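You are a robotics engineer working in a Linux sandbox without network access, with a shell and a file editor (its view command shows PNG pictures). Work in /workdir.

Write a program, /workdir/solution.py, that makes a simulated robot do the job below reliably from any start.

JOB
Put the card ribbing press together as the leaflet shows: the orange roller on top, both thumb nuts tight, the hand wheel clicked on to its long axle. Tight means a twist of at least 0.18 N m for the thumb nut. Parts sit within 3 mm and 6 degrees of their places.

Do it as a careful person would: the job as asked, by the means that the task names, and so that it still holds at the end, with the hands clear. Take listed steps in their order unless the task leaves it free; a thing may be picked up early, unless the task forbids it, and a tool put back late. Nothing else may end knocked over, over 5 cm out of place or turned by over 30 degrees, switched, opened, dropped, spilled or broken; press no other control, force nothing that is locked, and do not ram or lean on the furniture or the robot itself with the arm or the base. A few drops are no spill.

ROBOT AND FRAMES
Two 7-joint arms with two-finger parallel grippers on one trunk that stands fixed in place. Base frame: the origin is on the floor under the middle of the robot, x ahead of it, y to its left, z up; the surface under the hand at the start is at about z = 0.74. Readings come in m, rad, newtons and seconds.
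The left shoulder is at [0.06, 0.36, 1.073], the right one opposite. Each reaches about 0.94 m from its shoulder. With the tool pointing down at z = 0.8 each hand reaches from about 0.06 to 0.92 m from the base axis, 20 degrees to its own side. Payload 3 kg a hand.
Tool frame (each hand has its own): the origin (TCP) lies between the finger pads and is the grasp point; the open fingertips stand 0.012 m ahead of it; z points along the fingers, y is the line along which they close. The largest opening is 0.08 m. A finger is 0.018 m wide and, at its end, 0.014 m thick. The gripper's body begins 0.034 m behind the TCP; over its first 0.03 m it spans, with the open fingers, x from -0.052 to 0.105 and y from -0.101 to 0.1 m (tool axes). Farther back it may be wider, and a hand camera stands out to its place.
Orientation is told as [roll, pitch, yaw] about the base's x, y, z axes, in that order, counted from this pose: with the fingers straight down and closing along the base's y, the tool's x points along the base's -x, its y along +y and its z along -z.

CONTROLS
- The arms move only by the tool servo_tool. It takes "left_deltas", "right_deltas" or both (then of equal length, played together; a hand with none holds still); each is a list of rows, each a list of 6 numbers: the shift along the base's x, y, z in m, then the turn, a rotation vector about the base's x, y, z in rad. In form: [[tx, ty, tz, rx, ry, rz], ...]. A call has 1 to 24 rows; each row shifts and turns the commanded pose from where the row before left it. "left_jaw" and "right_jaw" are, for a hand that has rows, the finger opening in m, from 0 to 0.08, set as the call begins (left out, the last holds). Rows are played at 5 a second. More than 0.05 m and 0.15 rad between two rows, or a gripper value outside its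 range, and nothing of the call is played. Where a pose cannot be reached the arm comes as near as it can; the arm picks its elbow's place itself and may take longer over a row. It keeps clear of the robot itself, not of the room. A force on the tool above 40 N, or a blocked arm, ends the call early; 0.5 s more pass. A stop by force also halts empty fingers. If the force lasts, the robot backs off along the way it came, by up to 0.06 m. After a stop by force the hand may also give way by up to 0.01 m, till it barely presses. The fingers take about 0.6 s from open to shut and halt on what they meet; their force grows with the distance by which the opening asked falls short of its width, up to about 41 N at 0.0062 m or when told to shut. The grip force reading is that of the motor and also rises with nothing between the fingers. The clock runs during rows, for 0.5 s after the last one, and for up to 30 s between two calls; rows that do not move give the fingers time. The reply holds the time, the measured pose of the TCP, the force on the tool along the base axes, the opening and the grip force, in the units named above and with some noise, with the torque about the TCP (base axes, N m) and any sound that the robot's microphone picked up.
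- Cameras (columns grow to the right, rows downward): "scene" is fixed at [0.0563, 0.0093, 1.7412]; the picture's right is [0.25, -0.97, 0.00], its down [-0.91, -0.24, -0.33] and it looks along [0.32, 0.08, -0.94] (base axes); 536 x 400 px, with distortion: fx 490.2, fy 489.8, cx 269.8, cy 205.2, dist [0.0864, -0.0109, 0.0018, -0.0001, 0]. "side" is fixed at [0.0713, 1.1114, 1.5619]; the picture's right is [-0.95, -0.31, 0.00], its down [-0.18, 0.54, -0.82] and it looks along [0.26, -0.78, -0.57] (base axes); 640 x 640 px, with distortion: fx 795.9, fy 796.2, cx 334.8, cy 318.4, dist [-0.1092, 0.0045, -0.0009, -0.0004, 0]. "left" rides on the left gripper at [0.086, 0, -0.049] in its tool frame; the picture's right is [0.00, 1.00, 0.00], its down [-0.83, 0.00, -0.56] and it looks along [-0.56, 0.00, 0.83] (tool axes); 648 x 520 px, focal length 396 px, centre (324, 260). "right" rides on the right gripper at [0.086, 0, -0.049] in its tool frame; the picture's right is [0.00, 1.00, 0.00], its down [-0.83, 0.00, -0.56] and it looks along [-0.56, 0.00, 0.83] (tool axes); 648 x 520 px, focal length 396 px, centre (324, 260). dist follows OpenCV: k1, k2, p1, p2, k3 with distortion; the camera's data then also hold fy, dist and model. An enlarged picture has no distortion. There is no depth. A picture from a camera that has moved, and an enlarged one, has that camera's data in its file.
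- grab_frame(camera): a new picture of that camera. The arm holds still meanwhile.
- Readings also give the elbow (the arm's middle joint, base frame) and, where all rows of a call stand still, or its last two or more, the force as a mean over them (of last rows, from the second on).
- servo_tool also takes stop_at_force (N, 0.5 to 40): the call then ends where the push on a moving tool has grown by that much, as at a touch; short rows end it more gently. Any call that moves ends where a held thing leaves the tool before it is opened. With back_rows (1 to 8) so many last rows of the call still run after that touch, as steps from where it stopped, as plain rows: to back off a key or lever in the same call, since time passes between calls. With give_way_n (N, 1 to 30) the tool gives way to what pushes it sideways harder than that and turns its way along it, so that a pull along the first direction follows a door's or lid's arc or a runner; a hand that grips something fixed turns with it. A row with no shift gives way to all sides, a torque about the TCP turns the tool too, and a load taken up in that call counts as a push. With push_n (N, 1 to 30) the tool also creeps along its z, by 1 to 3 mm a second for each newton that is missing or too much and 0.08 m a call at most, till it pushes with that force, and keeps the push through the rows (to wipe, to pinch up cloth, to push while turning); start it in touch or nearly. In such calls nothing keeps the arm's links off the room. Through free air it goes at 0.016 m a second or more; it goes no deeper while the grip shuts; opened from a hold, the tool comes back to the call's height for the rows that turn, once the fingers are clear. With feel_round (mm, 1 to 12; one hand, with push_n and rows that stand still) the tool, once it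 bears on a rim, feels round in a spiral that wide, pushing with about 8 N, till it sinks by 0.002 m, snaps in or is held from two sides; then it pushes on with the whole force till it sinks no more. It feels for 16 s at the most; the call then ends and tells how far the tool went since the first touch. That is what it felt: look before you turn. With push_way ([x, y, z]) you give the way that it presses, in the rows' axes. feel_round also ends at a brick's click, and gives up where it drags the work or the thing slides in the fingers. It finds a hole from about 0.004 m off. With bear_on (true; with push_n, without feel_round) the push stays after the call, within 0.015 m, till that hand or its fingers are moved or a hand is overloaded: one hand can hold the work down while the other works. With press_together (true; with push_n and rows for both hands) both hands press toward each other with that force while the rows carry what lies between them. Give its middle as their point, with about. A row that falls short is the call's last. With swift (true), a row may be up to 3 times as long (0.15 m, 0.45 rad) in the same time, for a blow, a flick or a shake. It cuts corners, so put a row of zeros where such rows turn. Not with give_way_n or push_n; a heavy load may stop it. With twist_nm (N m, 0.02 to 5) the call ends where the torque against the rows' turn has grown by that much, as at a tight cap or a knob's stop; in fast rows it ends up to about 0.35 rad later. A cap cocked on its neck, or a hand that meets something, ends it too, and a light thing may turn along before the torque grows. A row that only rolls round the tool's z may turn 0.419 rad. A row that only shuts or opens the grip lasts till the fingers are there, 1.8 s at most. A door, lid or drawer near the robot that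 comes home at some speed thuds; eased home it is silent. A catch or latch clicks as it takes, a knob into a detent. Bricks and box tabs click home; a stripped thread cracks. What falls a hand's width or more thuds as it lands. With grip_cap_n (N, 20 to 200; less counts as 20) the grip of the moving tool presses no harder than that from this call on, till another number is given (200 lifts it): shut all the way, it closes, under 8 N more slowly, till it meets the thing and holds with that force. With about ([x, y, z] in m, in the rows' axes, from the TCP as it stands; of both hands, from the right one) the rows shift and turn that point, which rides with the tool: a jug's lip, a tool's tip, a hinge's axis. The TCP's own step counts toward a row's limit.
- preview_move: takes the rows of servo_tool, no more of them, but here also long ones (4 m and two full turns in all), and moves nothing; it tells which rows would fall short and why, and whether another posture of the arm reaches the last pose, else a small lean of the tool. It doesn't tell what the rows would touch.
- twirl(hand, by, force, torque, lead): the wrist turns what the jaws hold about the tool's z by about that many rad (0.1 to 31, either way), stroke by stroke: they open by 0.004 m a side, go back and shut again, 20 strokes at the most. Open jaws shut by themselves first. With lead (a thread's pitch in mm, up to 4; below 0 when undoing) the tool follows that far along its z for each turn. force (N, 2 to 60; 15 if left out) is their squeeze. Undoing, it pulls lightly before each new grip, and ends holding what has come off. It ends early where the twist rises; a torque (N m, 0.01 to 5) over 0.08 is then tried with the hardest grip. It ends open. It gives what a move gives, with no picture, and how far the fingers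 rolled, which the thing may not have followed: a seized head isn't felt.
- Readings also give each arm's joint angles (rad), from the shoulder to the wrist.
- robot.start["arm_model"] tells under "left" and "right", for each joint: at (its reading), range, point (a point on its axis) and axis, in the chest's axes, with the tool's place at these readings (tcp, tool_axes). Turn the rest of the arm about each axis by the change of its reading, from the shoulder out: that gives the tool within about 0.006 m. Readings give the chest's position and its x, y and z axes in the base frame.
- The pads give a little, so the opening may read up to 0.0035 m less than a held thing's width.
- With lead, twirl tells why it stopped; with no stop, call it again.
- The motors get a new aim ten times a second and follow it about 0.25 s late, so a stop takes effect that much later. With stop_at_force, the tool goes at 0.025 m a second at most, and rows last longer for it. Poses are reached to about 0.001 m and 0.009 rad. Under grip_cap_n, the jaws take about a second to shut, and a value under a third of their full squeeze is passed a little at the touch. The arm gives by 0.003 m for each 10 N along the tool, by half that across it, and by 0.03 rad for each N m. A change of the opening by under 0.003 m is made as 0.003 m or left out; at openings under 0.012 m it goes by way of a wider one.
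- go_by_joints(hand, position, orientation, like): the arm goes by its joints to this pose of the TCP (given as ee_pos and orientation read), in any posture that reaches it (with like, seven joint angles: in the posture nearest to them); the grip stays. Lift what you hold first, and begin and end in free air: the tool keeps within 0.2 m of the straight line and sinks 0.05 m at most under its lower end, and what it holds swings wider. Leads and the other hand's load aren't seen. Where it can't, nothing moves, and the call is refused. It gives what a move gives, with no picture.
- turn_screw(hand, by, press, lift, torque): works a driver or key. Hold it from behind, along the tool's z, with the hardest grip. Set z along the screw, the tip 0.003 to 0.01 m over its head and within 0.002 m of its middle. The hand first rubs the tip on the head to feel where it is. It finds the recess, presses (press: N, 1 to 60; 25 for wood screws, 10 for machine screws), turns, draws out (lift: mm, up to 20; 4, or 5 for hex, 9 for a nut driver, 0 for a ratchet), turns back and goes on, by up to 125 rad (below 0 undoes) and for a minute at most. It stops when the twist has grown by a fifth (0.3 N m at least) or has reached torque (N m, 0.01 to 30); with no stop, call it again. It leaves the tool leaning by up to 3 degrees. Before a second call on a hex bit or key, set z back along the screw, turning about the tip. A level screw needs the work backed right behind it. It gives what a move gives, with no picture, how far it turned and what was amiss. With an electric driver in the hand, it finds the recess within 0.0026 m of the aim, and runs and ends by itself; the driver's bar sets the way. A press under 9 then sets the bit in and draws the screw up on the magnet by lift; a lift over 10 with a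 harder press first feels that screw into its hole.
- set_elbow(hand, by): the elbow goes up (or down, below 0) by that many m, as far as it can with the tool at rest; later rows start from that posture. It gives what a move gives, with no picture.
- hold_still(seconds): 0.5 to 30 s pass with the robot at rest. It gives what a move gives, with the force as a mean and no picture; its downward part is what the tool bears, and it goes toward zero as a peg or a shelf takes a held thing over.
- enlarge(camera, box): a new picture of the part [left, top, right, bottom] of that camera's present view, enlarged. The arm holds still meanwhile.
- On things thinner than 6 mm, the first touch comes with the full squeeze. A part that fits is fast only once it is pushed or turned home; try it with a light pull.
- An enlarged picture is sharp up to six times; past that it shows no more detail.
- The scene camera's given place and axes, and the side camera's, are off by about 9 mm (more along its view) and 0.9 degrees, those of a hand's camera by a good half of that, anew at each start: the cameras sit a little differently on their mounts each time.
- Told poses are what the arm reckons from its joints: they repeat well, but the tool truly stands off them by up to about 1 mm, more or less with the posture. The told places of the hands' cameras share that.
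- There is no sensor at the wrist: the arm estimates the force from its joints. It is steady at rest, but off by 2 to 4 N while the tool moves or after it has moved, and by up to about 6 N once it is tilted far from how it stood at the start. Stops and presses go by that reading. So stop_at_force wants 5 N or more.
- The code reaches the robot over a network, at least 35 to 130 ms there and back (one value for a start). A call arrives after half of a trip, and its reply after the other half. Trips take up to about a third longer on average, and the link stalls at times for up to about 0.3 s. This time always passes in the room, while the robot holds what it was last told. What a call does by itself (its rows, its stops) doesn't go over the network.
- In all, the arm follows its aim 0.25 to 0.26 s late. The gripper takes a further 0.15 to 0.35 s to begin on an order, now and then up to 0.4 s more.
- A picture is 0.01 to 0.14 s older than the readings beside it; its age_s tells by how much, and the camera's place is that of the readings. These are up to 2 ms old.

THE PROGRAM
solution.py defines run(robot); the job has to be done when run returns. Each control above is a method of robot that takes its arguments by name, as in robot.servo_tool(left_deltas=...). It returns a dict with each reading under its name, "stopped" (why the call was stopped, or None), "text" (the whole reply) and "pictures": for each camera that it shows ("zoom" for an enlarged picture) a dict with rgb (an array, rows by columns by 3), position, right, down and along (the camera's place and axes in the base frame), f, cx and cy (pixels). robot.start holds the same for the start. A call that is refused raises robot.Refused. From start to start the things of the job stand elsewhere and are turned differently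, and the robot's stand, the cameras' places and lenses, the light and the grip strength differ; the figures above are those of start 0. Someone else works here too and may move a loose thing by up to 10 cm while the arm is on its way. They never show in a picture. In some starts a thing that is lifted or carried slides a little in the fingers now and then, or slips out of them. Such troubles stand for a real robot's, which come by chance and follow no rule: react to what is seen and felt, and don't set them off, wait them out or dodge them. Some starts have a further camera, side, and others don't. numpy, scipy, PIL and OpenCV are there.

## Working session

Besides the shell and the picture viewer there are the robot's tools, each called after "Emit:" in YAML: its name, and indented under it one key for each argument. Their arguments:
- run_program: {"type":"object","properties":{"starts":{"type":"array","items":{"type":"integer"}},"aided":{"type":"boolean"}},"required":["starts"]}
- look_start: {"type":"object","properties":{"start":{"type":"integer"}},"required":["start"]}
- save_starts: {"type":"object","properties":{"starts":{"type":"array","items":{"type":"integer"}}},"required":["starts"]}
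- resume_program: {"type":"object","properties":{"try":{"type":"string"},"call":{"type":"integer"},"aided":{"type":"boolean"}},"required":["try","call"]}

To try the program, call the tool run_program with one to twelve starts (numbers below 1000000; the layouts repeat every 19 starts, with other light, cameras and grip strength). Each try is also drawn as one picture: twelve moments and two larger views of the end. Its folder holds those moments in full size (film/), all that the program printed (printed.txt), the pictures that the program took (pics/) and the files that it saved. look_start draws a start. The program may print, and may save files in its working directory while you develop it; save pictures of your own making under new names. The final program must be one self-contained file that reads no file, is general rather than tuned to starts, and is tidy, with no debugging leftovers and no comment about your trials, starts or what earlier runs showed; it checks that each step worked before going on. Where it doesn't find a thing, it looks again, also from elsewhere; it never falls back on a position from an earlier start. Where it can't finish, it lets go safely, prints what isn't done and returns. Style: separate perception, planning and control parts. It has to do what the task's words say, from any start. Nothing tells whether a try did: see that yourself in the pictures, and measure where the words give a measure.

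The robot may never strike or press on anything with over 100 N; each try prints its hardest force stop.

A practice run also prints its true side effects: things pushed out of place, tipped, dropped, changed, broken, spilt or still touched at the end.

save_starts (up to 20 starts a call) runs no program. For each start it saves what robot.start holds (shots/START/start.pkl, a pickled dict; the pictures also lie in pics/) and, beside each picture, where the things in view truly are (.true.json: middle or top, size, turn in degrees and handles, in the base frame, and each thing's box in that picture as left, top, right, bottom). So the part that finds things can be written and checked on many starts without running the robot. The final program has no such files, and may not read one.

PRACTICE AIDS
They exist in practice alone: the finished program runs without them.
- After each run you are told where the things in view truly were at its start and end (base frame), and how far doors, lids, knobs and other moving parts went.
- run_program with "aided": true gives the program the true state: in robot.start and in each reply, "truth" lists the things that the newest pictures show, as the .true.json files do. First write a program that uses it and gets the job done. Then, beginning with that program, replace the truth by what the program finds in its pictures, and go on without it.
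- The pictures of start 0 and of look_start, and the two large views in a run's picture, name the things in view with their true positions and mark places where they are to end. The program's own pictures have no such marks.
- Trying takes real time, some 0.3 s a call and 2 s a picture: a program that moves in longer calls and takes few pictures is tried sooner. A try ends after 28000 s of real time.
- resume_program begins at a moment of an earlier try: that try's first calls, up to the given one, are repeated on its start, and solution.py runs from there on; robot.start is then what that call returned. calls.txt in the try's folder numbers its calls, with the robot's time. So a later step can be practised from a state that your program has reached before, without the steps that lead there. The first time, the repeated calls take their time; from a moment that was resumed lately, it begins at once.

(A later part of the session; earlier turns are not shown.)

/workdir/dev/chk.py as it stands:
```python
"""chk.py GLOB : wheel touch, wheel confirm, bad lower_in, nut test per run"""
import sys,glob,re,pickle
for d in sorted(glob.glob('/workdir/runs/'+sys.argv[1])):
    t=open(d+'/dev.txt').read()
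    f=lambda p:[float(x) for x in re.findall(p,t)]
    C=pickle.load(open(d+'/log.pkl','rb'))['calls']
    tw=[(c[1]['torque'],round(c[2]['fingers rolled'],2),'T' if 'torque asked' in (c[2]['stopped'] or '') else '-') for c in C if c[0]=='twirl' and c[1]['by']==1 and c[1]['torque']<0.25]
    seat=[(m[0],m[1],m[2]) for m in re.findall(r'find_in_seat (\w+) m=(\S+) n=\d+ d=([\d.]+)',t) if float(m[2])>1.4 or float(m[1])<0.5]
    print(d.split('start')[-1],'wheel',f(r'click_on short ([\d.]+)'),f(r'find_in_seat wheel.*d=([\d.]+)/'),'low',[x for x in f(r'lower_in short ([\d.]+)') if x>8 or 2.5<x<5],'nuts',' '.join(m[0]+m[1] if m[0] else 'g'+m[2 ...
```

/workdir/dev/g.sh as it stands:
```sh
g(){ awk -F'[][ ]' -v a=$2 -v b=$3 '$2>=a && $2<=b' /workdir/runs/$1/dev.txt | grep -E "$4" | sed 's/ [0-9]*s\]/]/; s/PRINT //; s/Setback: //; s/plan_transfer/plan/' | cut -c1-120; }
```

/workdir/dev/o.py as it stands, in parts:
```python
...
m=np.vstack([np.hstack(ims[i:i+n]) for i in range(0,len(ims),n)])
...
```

Emit:
run_program:
  starts: [171,172,173,174,175,176,177,178,179,180,181,182]

```text
start 171: the program ran to its end; ended at 985 s after 395 calls; force stops 0; side effects: none; picture: runs/041_start171/film.png
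truly, at the start (base frame, m): press frame middle [0.484, 0.109, 0.802], turned -89.0 degrees; bearing block middle [0.569, 0.462, 0.763], turned 138.0 degrees; bearing block middle [0.277, 0.354, 0.763], turned 74.0 degrees; bearing block middle [0.582, 0.236, 0.763], turned -116.0 degrees; bearing block middle [0.272, 0.304, 0.763], turned 58.0 degrees; ribbed roller middle [0.364, 0.377, 0.765], turned 0.0 degrees; ribbed roller middle [0.374, -0.172, 0.765], turned 6.0 degrees; feed platform middle [0.456, 0.443, 0.777], turned -16.0 degrees; feed platform middle [0.587, -0.173, 0.777], turned 17.0 degrees; top plate middle [0.352, 0.037, 0.756], turned 89.0 degrees; thumb nut middle [0.362, 0.251, 0.755], turned 39.0 degrees; thumb nut middle [0.277, 0.097, 0.755], turned -108.0 degrees; hand wheel middle [0.46, -0.222, 0.776], turned -92.0 degrees; ribbing press leaflet middle [0.765, 0.145, 0.873], turned -87.0 degrees; black project board middle [0.424, 0.108, 0.751], turned -89.0 degrees; folded teal t-shirt middle [0.596, -0.482, 0.771], turned -89.0 degrees
truly, at the end (base frame, m): press frame middle [0.485, 0.109, 0.802], turned -89.0 degrees; bearing block middle [0.483, 0.184, 0.787], turned 91.0 degrees; bearing block middle [0.486, 0.034, 0.817], turned 91.0 degrees; bearing block middle [0.486, 0.033, 0.787], turned -89.0 degrees; bearing block middle [0.483, 0.184, 0.817], turned 91.0 degrees; ribbed roller middle [0.485, 0.11, 0.792], turned 1.0 degrees; ribbed roller middle [0.484, 0.1, 0.822], turned 1.0 degrees; feed platform middle [0.438, 0.108, 0.791], turned -90.0 degrees; feed platform middle [0.531, 0.109, 0.791], turned 91.0 degrees; top plate middle [0.485, 0.109, 0.84], turned 91.0 degrees; thumb nut middle [0.464, 0.183, 0.855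], turned -4.0 degrees; thumb nut middle [0.505, 0.034, 0.855], turned -153.0 degrees; hand wheel middle [0.487, 0.006, 0.822], turned 2.0 degrees
Setback: the bearing block is not where it was
The press is assembled.

start 172: the program ran to its end; ended at 1030 s after 403 calls; force stops 0; side effects: none; picture: runs/041_start172/film.png
truly, at the start (base frame, m): press frame middle [0.6, -0.016, 0.802], turned -6.0 degrees; bearing block middle [0.551, -0.144, 0.763], turned -126.0 degrees; bearing block middle [0.424, 0.124, 0.763], turned -29.0 degrees; bearing block middle [0.397, 0.241, 0.763], turned -76.0 degrees; bearing block middle [0.559, 0.107, 0.763], turned -138.0 degrees; ribbed roller middle [0.466, 0.266, 0.765], turned -1.0 degrees; ribbed roller middle [0.457, -0.283, 0.765], turned 5.0 degrees; feed platform middle [0.625, 0.382, 0.777], turned -27.0 degrees; feed platform middle [0.671, -0.383, 0.777], turned 35.0 degrees; top plate middle [0.426, -0.003, 0.756], turned -91.0 degrees; thumb nut middle [0.409, -0.133, 0.755], turned 95.0 degrees; thumb nut middle [0.592, -0.217, 0.755], turned -44.0 degrees; hand wheel middle [0.541, -0.335, 0.776], turned -91.0 degrees; ribbing press leaflet middle [0.852, 0.006, 0.873], turned -100.0 degrees; black project board middle [0.516, -0.004, 0.751], turned -91.0 degrees; folded teal t-shirt middle [0.695, -0.582, 0.771], turned -89.0 degrees
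truly, at the end (base frame, m): press frame middle [0.6, -0.016, 0.802], turned -5.0 degrees; bearing block middle [0.675, -0.022, 0.787], turned 175.0 degrees; bearing block middle [0.526, -0.008, 0.787], turned -5.0 degrees; bearing block middle [0.526, -0.008, 0.817], turned -5.0 degrees; bearing block middle [0.676, -0.022, 0.817], turned 175.0 degrees; ribbed roller middle [0.6, -0.016, 0.792], turned 85.0 degrees; ribbed roller middle [0.593, -0.014, 0.822], turned 85.0 degrees; feed platform middle [0.595, -0.062, 0.791], turned 174.0 degrees; feed platform middle [0.605, 0.031, 0.791], turned 174.0 degrees; top plate middle [0.6, -0.016, 0.84], turned 174.0 degrees; thumb nut middle [0.677, -0.004, 0.855], turned 117.0 degrees; thumb nut middle [0.524, -0.028, 0.855], turned -43.0 degrees; hand wheel middle [0.499, -0.006, 0.822], turned 85.0 degrees
The press is assembled.

start 173: the program ran to its end; ended at 923 s after 371 calls; force stops 0; side effects: none; picture: runs/041_start173/film.png
truly, at the start (base frame, m): press frame middle [0.541, 0.114, 0.802], turned -89.0 degrees; bearing block middle [0.353, 0.446, 0.763], turned -30.0 degrees; bearing block middle [0.608, 0.388, 0.763], turned -112.0 degrees; bearing block middle [0.458, 0.523, 0.763], turned -171.0 degrees; bearing block middle [0.5, 0.345, 0.763], turned -106.0 degrees; ribbed roller middle [0.424, 0.383, 0.765], turned -3.0 degrees; ribbed roller middle [0.429, -0.166, 0.765], turned 4.0 degrees; feed platform middle [0.6, 0.493, 0.777], turned -18.0 degrees; feed platform middle [0.551, -0.059, 0.777], turned 140.0 degrees; top plate middle [0.33, 0.273, 0.756], turned 73.0 degrees; thumb nut middle [0.642, 0.332, 0.755], turned 96.0 degrees; thumb nut middle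 [0.363, -0.066, 0.755], turned -21.0 degrees; hand wheel middle [0.514, -0.216, 0.776], turned -93.0 degrees; black project board middle [0.481, 0.114, 0.751], turned -89.0 degrees; ribbing press leaflet middle [0.793, 0.158, 0.873], turned -85.0 degrees
truly, at the end (base frame, m): press frame middle [0.541, 0.114, 0.802], turned -90.0 degrees; bearing block middle [0.542, 0.039, 0.817], turned 91.0 degrees; bearing block middle [0.541, 0.19, 0.787], turned -89.0 degrees; bearing block middle [0.541, 0.19, 0.817], turned 90.0 degrees; bearing block middle [0.542, 0.039, 0.787], turned -89.0 degrees; ribbed roller middle [0.542, 0.114, 0.792], turned -179.0 degrees; ribbed roller middle [0.541, 0.106, 0.822], turned -179.0 degrees; feed platform middle [0.494, 0.113, 0.791], turned -90.0 degrees; feed platform middle [0.588, 0.114, 0.791], turned 90.0 degrees; top plate middle [0.542, 0.115, 0.84], turned 90.0 degrees; thumb nut middle [0.521, 0.189, 0.855], turned 62.0 degrees; thumb nut middle [0.561, 0.039, 0.855], turned -14.0 degrees; hand wheel middle [0.542, 0.012, 0.822], turned -180.0 degrees
The press is assembled.

start 174: the program ran to its end; ended at 997 s after 411 calls; force stops 0; side effects: none; picture: runs/041_start174/film.png
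truly, at the start (base frame, m): press frame middle [0.636, 0.051, 0.802], turned 73.0 degrees; bearing block middle [0.454, 0.126, 0.763], turned 48.0 degrees; bearing block middle [0.833, 0.344, 0.755], turned -26.0 degrees; bearing block middle [0.446, 0.261, 0.763], turned 17.0 degrees; bearing block middle [0.73, 0.246, 0.763], turned 170.0 degrees; ribbed roller middle [0.52, 0.27, 0.765], turned -3.0 degrees; ribbed roller middle [0.52, -0.279, 0.765], turned 4.0 degrees; feed platform middle [0.675, 0.421, 0.777], turned 81.0 degrees; feed platform middle [0.636, -0.412, 0.777], turned -178.0 degrees; top plate middle [0.485, 0.0, 0.756], turned -90.0 degrees; thumb nut middle [0.423, -0.037, 0.755], turned -97.0 degrees; thumb nut middle [0.645, -0.231, 0.755], turned -158.0 degrees; hand wheel middle [0.605, -0.33, 0.776], turned -91.0 degrees; black project board middle [0.575, 0.0, 0.751], turned -90.0 degrees; folded teal t-shirt middle [0.746, -0.582, 0.771], turned -89.0 degrees; ribbing press leaflet middle [0.906, -0.017, 0.873], turned -89.0 degrees
truly, at the end (base frame, m): press frame middle [0.636, 0.051, 0.802], turned 73.0 degrees; bearing block middle [0.658, 0.122, 0.787], turned -107.0 degrees; bearing block middle [0.614, -0.02, 0.817], turned -107.0 degrees; bearing block middle [0.614, -0.02, 0.787], turned -107.0 degrees; bearing block middle [0.658, 0.123, 0.817], turned -107.0 degrees; ribbed roller middle [0.636, 0.051, 0.792], turned 163.0 degrees; ribbed roller middle [0.633, 0.042, 0.822], turned -17.0 degrees; feed platform middle [0.68, 0.037, 0.791], turned 73.0 degrees; feed platform middle [0.591, 0.065, 0.791], turned -107.0 degrees; top plate middle [0.636, 0.051, 0.84], turned -107.0 degrees; thumb nut middle [0.64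, 0.129, 0.855], turned -82.0 degrees; thumb nut middle [0.632, -0.026, 0.855], turned -158.0 degrees; hand wheel middle [0.605, -0.048, 0.822], turned -16.0 degrees
Setback: stopped in row 16 (left hand): the held thing left the tool
The press is assembled.

start 175: the program ran to its end; ended at 1063 s after 419 calls; force stops 0; side effects: none; picture: runs/041_start175/film.png
truly, at the start (base frame, m): press frame middle [0.598, -0.054, 0.802], turned 87.0 degrees; bearing block middle [0.716, 0.367, 0.763], turned 15.0 degrees; bearing block middle [0.557, 0.145, 0.763], turned 159.0 degrees; bearing block middle [0.553, 0.346, 0.763], turned 168.0 degrees; bearing block middle [0.648, 0.335, 0.763], turned -173.0 degrees; ribbed roller middle [0.507, 0.276, 0.765], turned 2.0 degrees; ribbed roller middle [0.519, -0.273, 0.765], turned 7.0 degrees; feed platform middle [0.679, 0.215, 0.777], turned 74.0 degrees; feed platform middle [0.755, -0.354, 0.776], turned -39.0 degrees; top plate middle [0.461, 0.057, 0.756], turned 88.0 degrees; thumb nut middle [0.462, 0.206, 0.755], turned -123.0 degrees; thumb nut middle [0.432, -0.251, 0.755], turned -113.0 degrees; hand wheel middle [0.605, -0.322, 0.776], turned -91.0 degrees; black project board middle [0.568, 0.007, 0.751], turned -89.0 degrees; folded teal t-shirt middle [0.746, -0.582, 0.771], turned -89.0 degrees
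truly, at the end (base frame, m): press frame middle [0.598, -0.054, 0.802], turned 87.0 degrees; bearing block middle [0.601, 0.02, 0.787], turned 87.0 degrees; bearing block middle [0.594, -0.129, 0.787], turned 87.0 degrees; bearing block middle [0.594, -0.129, 0.817], turned 88.0 degrees; bearing block middle [0.601, 0.021, 0.817], turned -93.0 degrees; ribbed roller middle [0.598, -0.054, 0.792], turned -3.0 degrees; ribbed roller middle [0.597, -0.063, 0.822], turned -2.0 degrees; feed platform middle [0.644, -0.057, 0.791], turned 87.0 degrees; feed platform middle [0.551, -0.052, 0.791], turned -93.0 degrees; top plate middle [0.597, -0.055, 0.84], turned 87.0 degrees; thumb nut middle [0.582, 0.021, 0.855], turned -169.0 degrees; thumb nut middle [0.614, -0.13, 0.855], turned -82.0 degrees; hand wheel middle [0.593, -0.157, 0.822], turned 178.0 degrees
Setback: stopped in row 6 (right hand): the held thing left the tool
The press is assembled.

start 176: the program ran to its end; ended at 1126 s after 449 calls; force stops 0; side effects: none; picture: runs/041_start176/film.png
truly, at the start (base frame, m): press frame middle [0.556, 0.056, 0.802], turned -2.0 degrees; bearing block middle [0.394, 0.25, 0.763], turned 170.0 degrees; bearing block middle [0.571, 0.543, 0.76], turned -13.0 degrees; bearing block middle [0.442, 0.234, 0.763], turned 136.0 degrees; bearing block middle [0.275, 0.159, 0.753], turned 161.0 degrees; ribbed roller middle [0.42, 0.37, 0.765], turned 1.0 degrees; ribbed roller middle [0.42, -0.179, 0.765], turned 6.0 degrees; feed platform middle [0.345, 0.367, 0.777], turned -115.0 degrees; feed platform middle [0.519, -0.153, 0.777], turned -167.0 degrees; top plate middle [0.389, 0.052, 0.756], turned 86.0 degrees; thumb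 nut middle [0.502, 0.472, 0.755], turned -90.0 degrees; thumb nut middle [0.312, -0.103, 0.755], turned 179.0 degrees; hand wheel middle [0.505, -0.23, 0.776], turned -92.0 degrees; ribbing press leaflet middle [0.792, 0.155, 0.873], turned -92.0 degrees; folded teal t-shirt middle [0.646, -0.482, 0.771], turned -89.0 degrees; black project board middle [0.475, 0.1, 0.751], turned -90.0 degrees
truly, at the end (base frame, m): press frame middle [0.556, 0.057, 0.802], turned -3.0 degrees; bearing block middle [0.481, 0.06, 0.817], turned 178.0 degrees; bearing block middle [0.481, 0.06, 0.787], turned 177.0 degrees; bearing block middle [0.631, 0.054, 0.787], turned 177.0 degrees; bearing block middle [0.631, 0.054, 0.817], turned 178.0 degrees; ribbed roller middle [0.555, 0.057, 0.792], turned -93.0 degrees; ribbed roller middle [0.548, 0.057, 0.822], turned 88.0 degrees; feed platform middle [0.558, 0.103, 0.791], turned -3.0 degrees; feed platform middle [0.554, 0.01, 0.791], turned 177.0 degrees; top plate middle [0.555, 0.057, 0.84], turned 177.0 degrees; thumb nut middle [0.48, 0.04, 0.855], turned -147.0 degrees; thumb nut middle [0.632, 0.073, 0.855], turned 177.0 degrees; hand wheel middle [0.453, 0.061, 0.822], turned 88.0 degrees
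The press is assembled.

start 177: the program ran to its end; ended at 1066 s after 447 calls; force stops 0; side effects: none; picture: runs/041_start177/film.png
truly, at the start (base frame, m): press frame middle [0.642, 0.052, 0.802], turned -110.0 degrees; bearing block middle [0.455, 0.229, 0.763], turned 115.0 degrees; bearing block middle [0.459, 0.424, 0.763], turned 31.0 degrees; bearing block middle [0.448, 0.115, 0.763], turned -70.0 degrees; bearing block middle [0.642, 0.564, 0.753], turned 42.0 degrees; ribbed roller middle [0.513, 0.375, 0.765], turned 1.0 degrees; ribbed roller middle [0.506, -0.174, 0.765], turned 7.0 degrees; feed platform middle [0.703, 0.443, 0.777], turned -56.0 degrees; feed platform middle [0.426, -0.226, 0.777], turned -86.0 degrees; top plate middle [0.425, -0.037, 0.756], turned 105.0 degrees; thumb nut middle [0.592, 0.398, 0.755], turned -53.0 degrees; thumb nut middle [0.663, -0.229, 0.755], turned -97.0 degrees; hand wheel middle [0.59, -0.226, 0.776], turned -92.0 degrees; black project board middle [0.564, 0.104, 0.751], turned -91.0 degrees; folded teal t-shirt middle [0.746, -0.482, 0.771], turned -89.0 degrees; folded teal t-shirt middle [0.749, -0.478, 0.75], turned -91.0 degrees
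truly, at the end (base frame, m): press frame middle [0.641, 0.052, 0.802], turned -111.0 degrees; bearing block middle [0.615, -0.018, 0.787], turned 69.0 degrees; bearing block middle [0.615, -0.019, 0.817], turned -111.0 degrees; bearing block middle [0.667, 0.122, 0.787], turned -111.0 degrees; bearing block middle [0.668, 0.122, 0.817], turned 69.0 degrees; ribbed roller middle [0.641, 0.052, 0.792], turned -21.0 degrees; ribbed roller middle [0.639, 0.043, 0.822], turned -21.0 degrees; feed platform middle [0.685, 0.035, 0.791], turned -111.0 degrees; feed platform middle [0.598, 0.068, 0.791], turned -111.0 degrees; top plate middle [0.641, 0.051, 0.84], turned 69.0 degrees; thumb nut middle [0.65, 0.129, 0.855], turned -85.0 degrees; thumb nut middle [0.633, -0.025, 0.855], turned -89.0 degrees; hand wheel middle [0.605, -0.046, 0.822], turned -20.0 degrees
Setback: stopped in row 7 (left hand): the held thing left the tool
The press is assembled.

start 178: the program ran to its end; ended at 982 s after 407 calls; force stops 0; side effects: none; picture: runs/041_start178/film.png
truly, at the start (base frame, m): press frame middle [0.729, -0.084, 0.802], turned -97.0 degrees; bearing block middle [0.608, 0.145, 0.763], turned 135.0 degrees; bearing block middle [0.518, 0.327, 0.763], turned 19.0 degrees; bearing block middle [0.713, 0.13, 0.763], turned 157.0 degrees; bearing block middle [0.532, 0.132, 0.763], turned -179.0 degrees; ribbed roller middle [0.574, 0.282, 0.765], turned 3.0 degrees; ribbed roller middle [0.575, -0.267, 0.765], turned 9.0 degrees; feed platform middle [0.766, 0.378, 0.777], turned -121.0 degrees; feed platform middle [0.756, -0.265, 0.777], turned 113.0 degrees; top plate middle [0.49, -0.226, 0.756], turned -69.0 degrees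; thumb nut middle [0.642, 0.301, 0.755], turned 116.0 degrees; thumb nut middle [0.657, -0.384, 0.755], turned -21.0 degrees; hand wheel middle [0.66, -0.318, 0.776], turned -91.0 degrees; black project board middle [0.629, 0.012, 0.751], turned -90.0 degrees; folded teal t-shirt middle [0.795, -0.582, 0.771], turned -89.0 degrees; folded teal t-shirt middle [0.798, -0.578, 0.75], turned -91.0 degrees
truly, at the end (base frame, m): press frame middle [0.73, -0.084, 0.802], turned -97.0 degrees; bearing block middle [0.721, -0.158, 0.787], turned 84.0 degrees; bearing block middle [0.721, -0.158, 0.817], turned -97.0 degrees; bearing block middle [0.738, -0.009, 0.817], turned 83.0 degrees; bearing block middle [0.738, -0.01, 0.787], turned 84.0 degrees; ribbed roller middle [0.73, -0.083, 0.792], turned -6.0 degrees; ribbed roller middle [0.728, -0.092, 0.822], turned -7.0 degrees; feed platform middle [0.683, -0.079, 0.791], turned -97.0 degrees; feed platform middle [0.776, -0.089, 0.791], turned 83.0 degrees; top plate middle [0.73, -0.084, 0.84], turned 83.0 degrees; thumb nut middle [0.719, -0.007, 0.855], turned 90.0 degrees; thumb nut middle [0.74, -0.161, 0.855], turned 42.0 degrees; hand wheel middle [0.718, -0.185, 0.822], turned 1.0 degrees
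Setback: the bearing block is not where it was
The press is assembled.

start 179: the program ran to its end; ended at 1010 s after 424 calls; force stops 0; side effects: none; picture: runs/041_start179/film.png
truly, at the start (base frame, m): press frame middle [0.702, -0.114, 0.802], turned -101.0 degrees; bearing block middle [0.756, 0.13, 0.763], turned -140.0 degrees; bearing block middle [0.496, 0.198, 0.763], turned 12.0 degrees; bearing block middle [0.471, -0.024, 0.763], turned -138.0 degrees; bearing block middle [0.498, 0.049, 0.763], turned -103.0 degrees; ribbed roller middle [0.57, 0.22, 0.765], turned 2.0 degrees; ribbed roller middle [0.57, -0.329, 0.765], turned 8.0 degrees; feed platform middle [0.741, 0.323, 0.777], turned -155.0 degrees; feed platform middle [0.741, -0.311, 0.777], turned 159.0 degrees; top plate middle [0.513, -0.123, 0.753], turned -178.0 degrees; thumb nut middle [0.446, -0.196, 0.749], turned -109.0 degrees; thumb nut middle [0.635, -0.296, 0.755], turned 94.0 degrees; hand wheel middle [0.655, -0.38, 0.776], turned -92.0 degrees; black project board middle [0.625, -0.05, 0.751], turned -90.0 degrees
truly, at the end (base frame, m): press frame middle [0.702, -0.113, 0.802], turned -101.0 degrees; bearing block middle [0.716, -0.039, 0.817], turned -101.0 degrees; bearing block middle [0.689, -0.187, 0.817], turned -101.0 degrees; bearing block middle [0.716, -0.04, 0.787], turned -101.0 degrees; bearing block middle [0.689, -0.187, 0.787], turned -100.0 degrees; ribbed roller middle [0.703, -0.114, 0.792], turned 170.0 degrees; ribbed roller middle [0.701, -0.122, 0.822], turned -11.0 degrees; feed platform middle [0.657, -0.105, 0.791], turned -101.0 degrees; feed platform middle [0.748, -0.121, 0.791], turned 79.0 degrees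; top plate middle [0.702, -0.114, 0.84], turned -101.0 degrees; thumb nut middle [0.708, -0.191, 0.855], turned -103.0 degrees; thumb nut middle [0.697, -0.036, 0.855], turned 34.0 degrees; hand wheel middle [0.684, -0.215, 0.822], turned -5.0 degrees
Setback: the bearing block is not where it was
The press is assembled.

start 180: the program ran to its end; ended at 938 s after 374 calls; force stops 0; side effects: none; picture: runs/041_start180/film.png
truly, at the start (base frame, m): press frame middle [0.537, 0.156, 0.802], turned -89.0 degrees; bearing block middle [0.48, 0.497, 0.763], turned 31.0 degrees; bearing block middle [0.477, 0.444, 0.763], turned -150.0 degrees; bearing block middle [0.341, 0.24, 0.763], turned -55.0 degrees; bearing block middle [0.354, 0.378, 0.763], turned -60.0 degrees; ribbed roller middle [0.419, 0.425, 0.765], turned -1.0 degrees; ribbed roller middle [0.425, -0.124, 0.765], turned 6.0 degrees; feed platform middle [0.633, 0.456, 0.777], turned -61.0 degrees; feed platform middle [0.508, -0.019, 0.777], turned -88.0 degrees; top plate middle [0.391, 0.09, 0.756], turned 105.0 degrees; thumb nut middle [0.54, 0.311, 0.755], turned 58.0 degrees; thumb nut middle [0.33, -0.062, 0.755], turned -138.0 degrees; hand wheel middle [0.51, -0.174, 0.776], turned -93.0 degrees; black project board middle [0.477, 0.156, 0.751], turned -89.0 degrees; ribbing press leaflet middle [0.813, 0.117, 0.873], turned -86.0 degrees; folded teal t-shirt middle [0.646, -0.432, 0.771], turned -89.0 degrees
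truly, at the end (base frame, m): press frame middle [0.537, 0.156, 0.802], turned -89.0 degrees; bearing block middle [0.537, 0.231, 0.787], turned 90.0 degrees; bearing block middle [0.536, 0.232, 0.817], turned -89.0 degrees; bearing block middle [0.538, 0.081, 0.787], turned -89.0 degrees; bearing block middle [0.538, 0.082, 0.817], turned -90.0 degrees; ribbed roller middle [0.537, 0.156, 0.792], turned 0.0 degrees; ribbed roller middle [0.537, 0.147, 0.822], turned 0.0 degrees; feed platform middle [0.584, 0.157, 0.791], turned -89.0 degrees; feed platform middle [0.49, 0.156, 0.791], turned -90.0 degrees; top plate middle [0.537, 0.157, 0.84], turned 91.0 degrees; thumb nut middle [0.517, 0.231, 0.855], turned 99.0 degrees; thumb nut middle [0.557, 0.082, 0.855], turned -112.0 degrees; hand wheel middle [0.538, 0.053, 0.822], turned 180.0 degrees
The press is assembled.

start 181: the program ran to its end; ended at 987 s after 416 calls; force stops 0; side effects: none; picture: runs/041_start181/film.png
truly, at the start (base frame, m): press frame middle [0.507, 0.114, 0.802], turned 74.0 degrees; bearing block middle [0.24, 0.154, 0.758], turned 161.0 degrees; bearing block middle [0.485, 0.304, 0.763], turned -31.0 degrees; bearing block middle [0.583, 0.252, 0.763], turned 179.0 degrees; bearing block middle [0.324, 0.235, 0.763], turned -130.0 degrees; ribbed roller middle [0.37, 0.37, 0.765], turned -1.0 degrees; ribbed roller middle [0.37, -0.179, 0.765], turned 3.0 degrees; feed platform middle [0.487, 0.477, 0.777], turned 68.0 degrees; feed platform middle [0.289, -0.124, 0.777], turned 55.0 degrees; top plate middle [0.335, 0.1, 0.756], turned -90.0 degrees; thumb nut middle [0.571, 0.444, 0.755], turned -69.0 degrees; thumb nut middle [0.248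, 0.015, 0.751], turned 116.0 degrees; hand wheel middle [0.455, -0.23, 0.776], turned -90.0 degrees; black project board middle [0.425, 0.1, 0.751], turned -90.0 degrees; folded teal t-shirt middle [0.595, -0.482, 0.771], turned -89.0 degrees; ribbing press leaflet middle [0.758, 0.098, 0.873], turned -101.0 degrees
truly, at the end (base frame, m): press frame middle [0.507, 0.114, 0.802], turned 74.0 degrees; bearing block middle [0.487, 0.042, 0.817], turned -106.0 degrees; bearing block middle [0.528, 0.187, 0.817], turned -106.0 degrees; bearing block middle [0.527, 0.186, 0.787], turned -106.0 degrees; bearing block middle [0.486, 0.042, 0.787], turned 74.0 degrees; ribbed roller middle [0.506, 0.115, 0.792], turned -16.0 degrees; ribbed roller middle [0.505, 0.106, 0.822], turned -16.0 degrees; feed platform middle [0.462, 0.127, 0.791], turned 74.0 degrees; feed platform middle [0.552, 0.102, 0.791], turned 74.0 degrees; top plate middle [0.507, 0.115, 0.84], turned -106.0 degrees; thumb nut middle [0.508, 0.192, 0.855], turned -113.0 degrees; thumb nut middle [0.505, 0.037, 0.855], turned -122.0 degrees; hand wheel middle [0.479, 0.015, 0.822], turned 163.0 degrees
The press is assembled.

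start 182: the program ran to its end; ended at 1016 s after 402 calls; force stops 0; side effects: none; picture: runs/041_start182/film.png
truly, at the start (base frame, m): press frame middle [0.496, 0.057, 0.802], turned -170.0 degrees; bearing block middle [0.518, 0.426, 0.763], turned 73.0 degrees; bearing block middle [0.308, 0.345, 0.763], turned -29.0 degrees; bearing block middle [0.35, 0.246, 0.763], turned 127.0 degrees; bearing block middle [0.51, 0.293, 0.763], turned -36.0 degrees; ribbed roller middle [0.37, 0.37, 0.765], turned 0.0 degrees; ribbed roller middle [0.37, -0.179, 0.765], turned 7.0 degrees; feed platform middle [0.476, 0.497, 0.777], turned -168.0 degrees; feed platform middle [0.566, -0.216, 0.777], turned -54.0 degrees; top plate middle [0.288, 0.065, 0.756], turned 95.0 degrees; thumb nut middle [0.262, 0.253, 0.755], turned 47.0 degrees; thumb nut middle [0.584, 0.181, 0.755], turned -95.0 degrees; hand wheel middle [0.455, -0.23, 0.776], turned -92.0 degrees; ribbing press leaflet middle [0.75, 0.164, 0.873], turned -91.0 degrees; black project board middle [0.425, 0.1, 0.751], turned -90.0 degrees; folded teal t-shirt middle [0.596, -0.482, 0.771], turned -89.0 degrees
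truly, at the end (base frame, m): press frame middle [0.496, 0.057, 0.802], turned -170.0 degrees; bearing block middle [0.571, 0.07, 0.787], turned 10.0 degrees; bearing block middle [0.571, 0.071, 0.817], turned -170.0 degrees; bearing block middle [0.423, 0.043, 0.787], turned -170.0 degrees; bearing block middle [0.423, 0.044, 0.817], turned -170.0 degrees; ribbed roller middle [0.497, 0.057, 0.792], turned -80.0 degrees; ribbed roller middle [0.487, 0.055, 0.822], turned -80.0 degrees; feed platform middle [0.505, 0.011, 0.791], turned 10.0 degrees; feed platform middle [0.488, 0.103, 0.791], turned 10.0 degrees; top plate middle [0.497, 0.056, 0.84], turned 10.0 degrees; thumb nut middle [0.567, 0.09, 0.855], turned 107.0 degrees; thumb nut middle [0.426, 0.024, 0.855], turned -164.0 degrees; hand wheel middle [0.394, 0.038, 0.822], turned -80.0 degrees
The press is assembled.
```

```bash
cd /workdir; python dev/chk.py '041*'; for s in 178 179; do grep -E "wheel|heard" runs/041_start$s/dev.txt | tail -9 | cut -c1-140; done; for f in runs/041_start*/dev.txt; do awk -v f=$(basename $(dirname $f)) '/find_in_hand/{k=$4} /feel lower_in/{ if ($6>2.5 && !(k=="nut" && $6<8)) printf "%s:%s:%s:%s ", f, substr($1,2), k, $6; }' $f; done; ls runs/041_start178 | grep -v "^o"; ls runs/041_start178/film
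```

```text
171 wheel [4.0] [0.3] low [] nuts g4.7 g3.9 g2.0 g0.2 .22T .3T g4.3 g3.2 g1.1 g-0.5 .22T .3T
172 wheel [3.0] [0.5] low [] nuts g3.4 g2.1 g0.3 g-0.5 .22T .3T g4.1 g2.4 g1.0 g-0.7 g-0.7 .22T .3T
173 wheel [3.8] [0.2] low [] nuts g3.0 g2.2 g0.7 g-0.6 .22T .3T g4.0 g2.2 g0.8 g-0.2 .22T .3T
174 wheel [2.7] [0.8] low [] nuts g4.2 g2.9 g1.2 g-0.4 .22T .3T g3.3 g1.9 g0.2 g-0.5 .22T .3T
175 wheel [3.0] [0.4] low [] nuts g2.7 g2.3 g-0.1 g-0.6 g-0.8 .22T .3T g4.4 g1.7 g0.4 g-0.4 .22T .3T
176 wheel [2.4] [0.3] low [40.3] nuts g3.5 g2.8 g1.0 g-0.4 .22F g0.1 .22T .3F .22T g5.1 g1.3 g0.9 g-0.2 .22T .3T
177 wheel [3.0] [0.8] low [32.8] nuts g3.9 g2.0 g1.7 g-0.4 .22T .3T g3.6 g2.1 g0.5 g-0.3 .22T .3F .22T
178 wheel [3.6] [0.3] low [] nuts g4.6 g2.1 g1.0 g-0.2 .22T .3T g3.7 g2.7 g1.3 g-0.0 .22T .3T
179 wheel [3.1] [0.8] low [] nuts g3.8 g2.0 g0.1 g-0.6 .22T .3T g3.9 g2.2 g0.8 g-0.8 .22T .3F .22T
180 wheel [3.2] [0.6] low [] nuts g3.4 g1.9 g0.3 g-0.3 .22T .3T g3.6 g2.4 g0.6 g-0.5 .22T .3T
181 wheel [3.0] [0.5] low [13.9] nuts g3.3 g1.5 g-0.1 g-0.3 .22T .3T g3.6 g1.6 g0.4 g-0.2 .22T .3T
182 wheel [2.7] [0.5] low [] nuts g4.2 g2.8 g1.1 g-0.3 g-0.0 .22T .3T g3.6 g2.1 g1.3 g-0.3 .22T .3T
[372 923s] fit wheel m=0.94 n=336 d=0.4/1.3  
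[376 928s] find_in_hand wheel m=0.99 n=66 d=0.5/0.4  
[378 931s] find_in_hand wheel m=0.99 n=66 d=0.0/0.1  
[381 935s] find_in_hand wheel m=0.95 n=67 d=0.0/0.6  
[388 950s] find_in_hand wheel m=0.96 n=67 d=0.3/1.2  
[391 953s] find_in_hand wheel m=0.97 n=67 d=0.0/0.5  
[395 958s]   extra {'heard': 'snap'}
[398 961s] find_in_hand wheel m=0.96 n=67 d=0.0/0.3  
[406 976s] find_in_seat wheel m=0.94 n=170 d=0.3/0.2  
[389 946s] fit wheel m=0.85 n=340 d=0.9/0.3  
[393 951s] find_in_hand wheel m=0.92 n=57 d=0.1/0.2  
[395 954s] find_in_hand wheel m=0.98 n=58 d=0.1/0.3  
[398 958s] find_in_hand wheel m=0.98 n=57 d=0.0/0.1  
[405 976s] find_in_hand wheel m=0.98 n=57 d=0.0/0.2  
[408 980s] find_in_hand wheel m=0.98 n=54 d=0.0/0.1  
[412 986s]   extra {'heard': 'snap'}
[415 989s] find_in_hand wheel m=0.96 n=54 d=0.1/0.2  
[423 1004s] find_in_seat wheel m=0.88 n=170 d=0.8/0.5  
041_start176:50:block:40.3 041_start177:142:block:32.8 041_start181:207:plate:13.9 calls.txt
dev.txt
film
film.png
log.pkl
pics
printed.txt
solution.py
00_0s.png
01_37s.png
02_65s.png
03_105s.png
04_159s.png
05_205s.png
06_299s.png
07_386s.png
08_547s.png
09_763s.png
10_849s.png
11_982s.png
```

```bash
cd /workdir/dev; python o.py 041_start178 398 406; cp ../view/m.png ../view/m1.png; python o.py 041_start176 47 49; python - <<'E'
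import cv2,numpy as np
a=cv2.imread('../view/m1.png');b=cv2.imread('../view/m.png'); cv2.imwrite('../view/m.png',np.vstack([a,b]))
E
. g.sh; g 041_start176 40 60 .; g 041_start177 134 150 .
```

```text
[40] feel reach_for short 0.9 F [ 0.1 -0.5  0. ] 
[41] set_jaw left 25.9 27.9N 
[43] find_in_hand block m=0.84 n=254 d=0.9/0.3  
[47] find_in_hand block m=0.77 n=257 d=0.1/0.1  
[47] find_frame frame m=0.53 n=699 d=4.7/0.3  
[49] find_in_hand block m=0.78 n=256 d=0.2/0.1  
[49] find_frame frame m=0.52 n=1373 d=0.3/0.3  
[50]   stopped: stopped in row 5 (left hand): the force on the tool changed by as much as was asked; the commanded pose 
[50] feel lower_in short 40.3 F [-0.5  3.6  2.2] 
[53] find_in_hand block m=0.76 n=275 d=0.1/0.1  
[53] find_frame frame m=0.64 n=748 d=2.6/0.2  
[55] find_in_hand block m=0.79 n=269 d=0.0/0.1  
[55] find_frame frame m=0.63 n=1338 d=0.5/0.1  
[56] feel lower_in short 0.6 F [-1.1  0.3 -0.4] 
[59] find_frame frame m=0.66 n=665 d=0.2/0.1  
[59] find_in_seat block m=0.68 n=130 d=0.2/0.4  
[59] plan bearing block 2.3 right hold [0 0 7] gc 0.9 tilt 0 0 slide 26  
[134] set_jaw left 26.0 25.4N 
[136] find_in_hand block m=0.88 n=276 d=0.5/0.2  
[139] find_in_hand block m=0.86 n=275 d=0.2/0.1  
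[139] find_frame frame m=0.69 n=351 d=0.9/0.2  
[141] find_in_hand block m=0.88 n=275 d=0.1/0.1  
[141] find_frame frame m=0.68 n=578 d=0.2/0.1  
[142]   stopped: stopped in row 5 (left hand): the force on the tool changed by as much as was asked; the commanded pose
[142] feel lower_in short 32.8 F [ 0.5 -1.2 -1.9] 
[145] find_in_hand block m=0.86 n=275 d=0.3/0.0  
[145] find_frame frame m=0.72 n=344 d=0.3/0.2  
[147] find_in_hand block m=0.89 n=275 d=0.1/0.1  
[147] find_frame frame m=0.68 n=574 d=0.1/0.1  
[148] feel lower_in short 0.6 F [-1.4  0.4 -0.3] 
```

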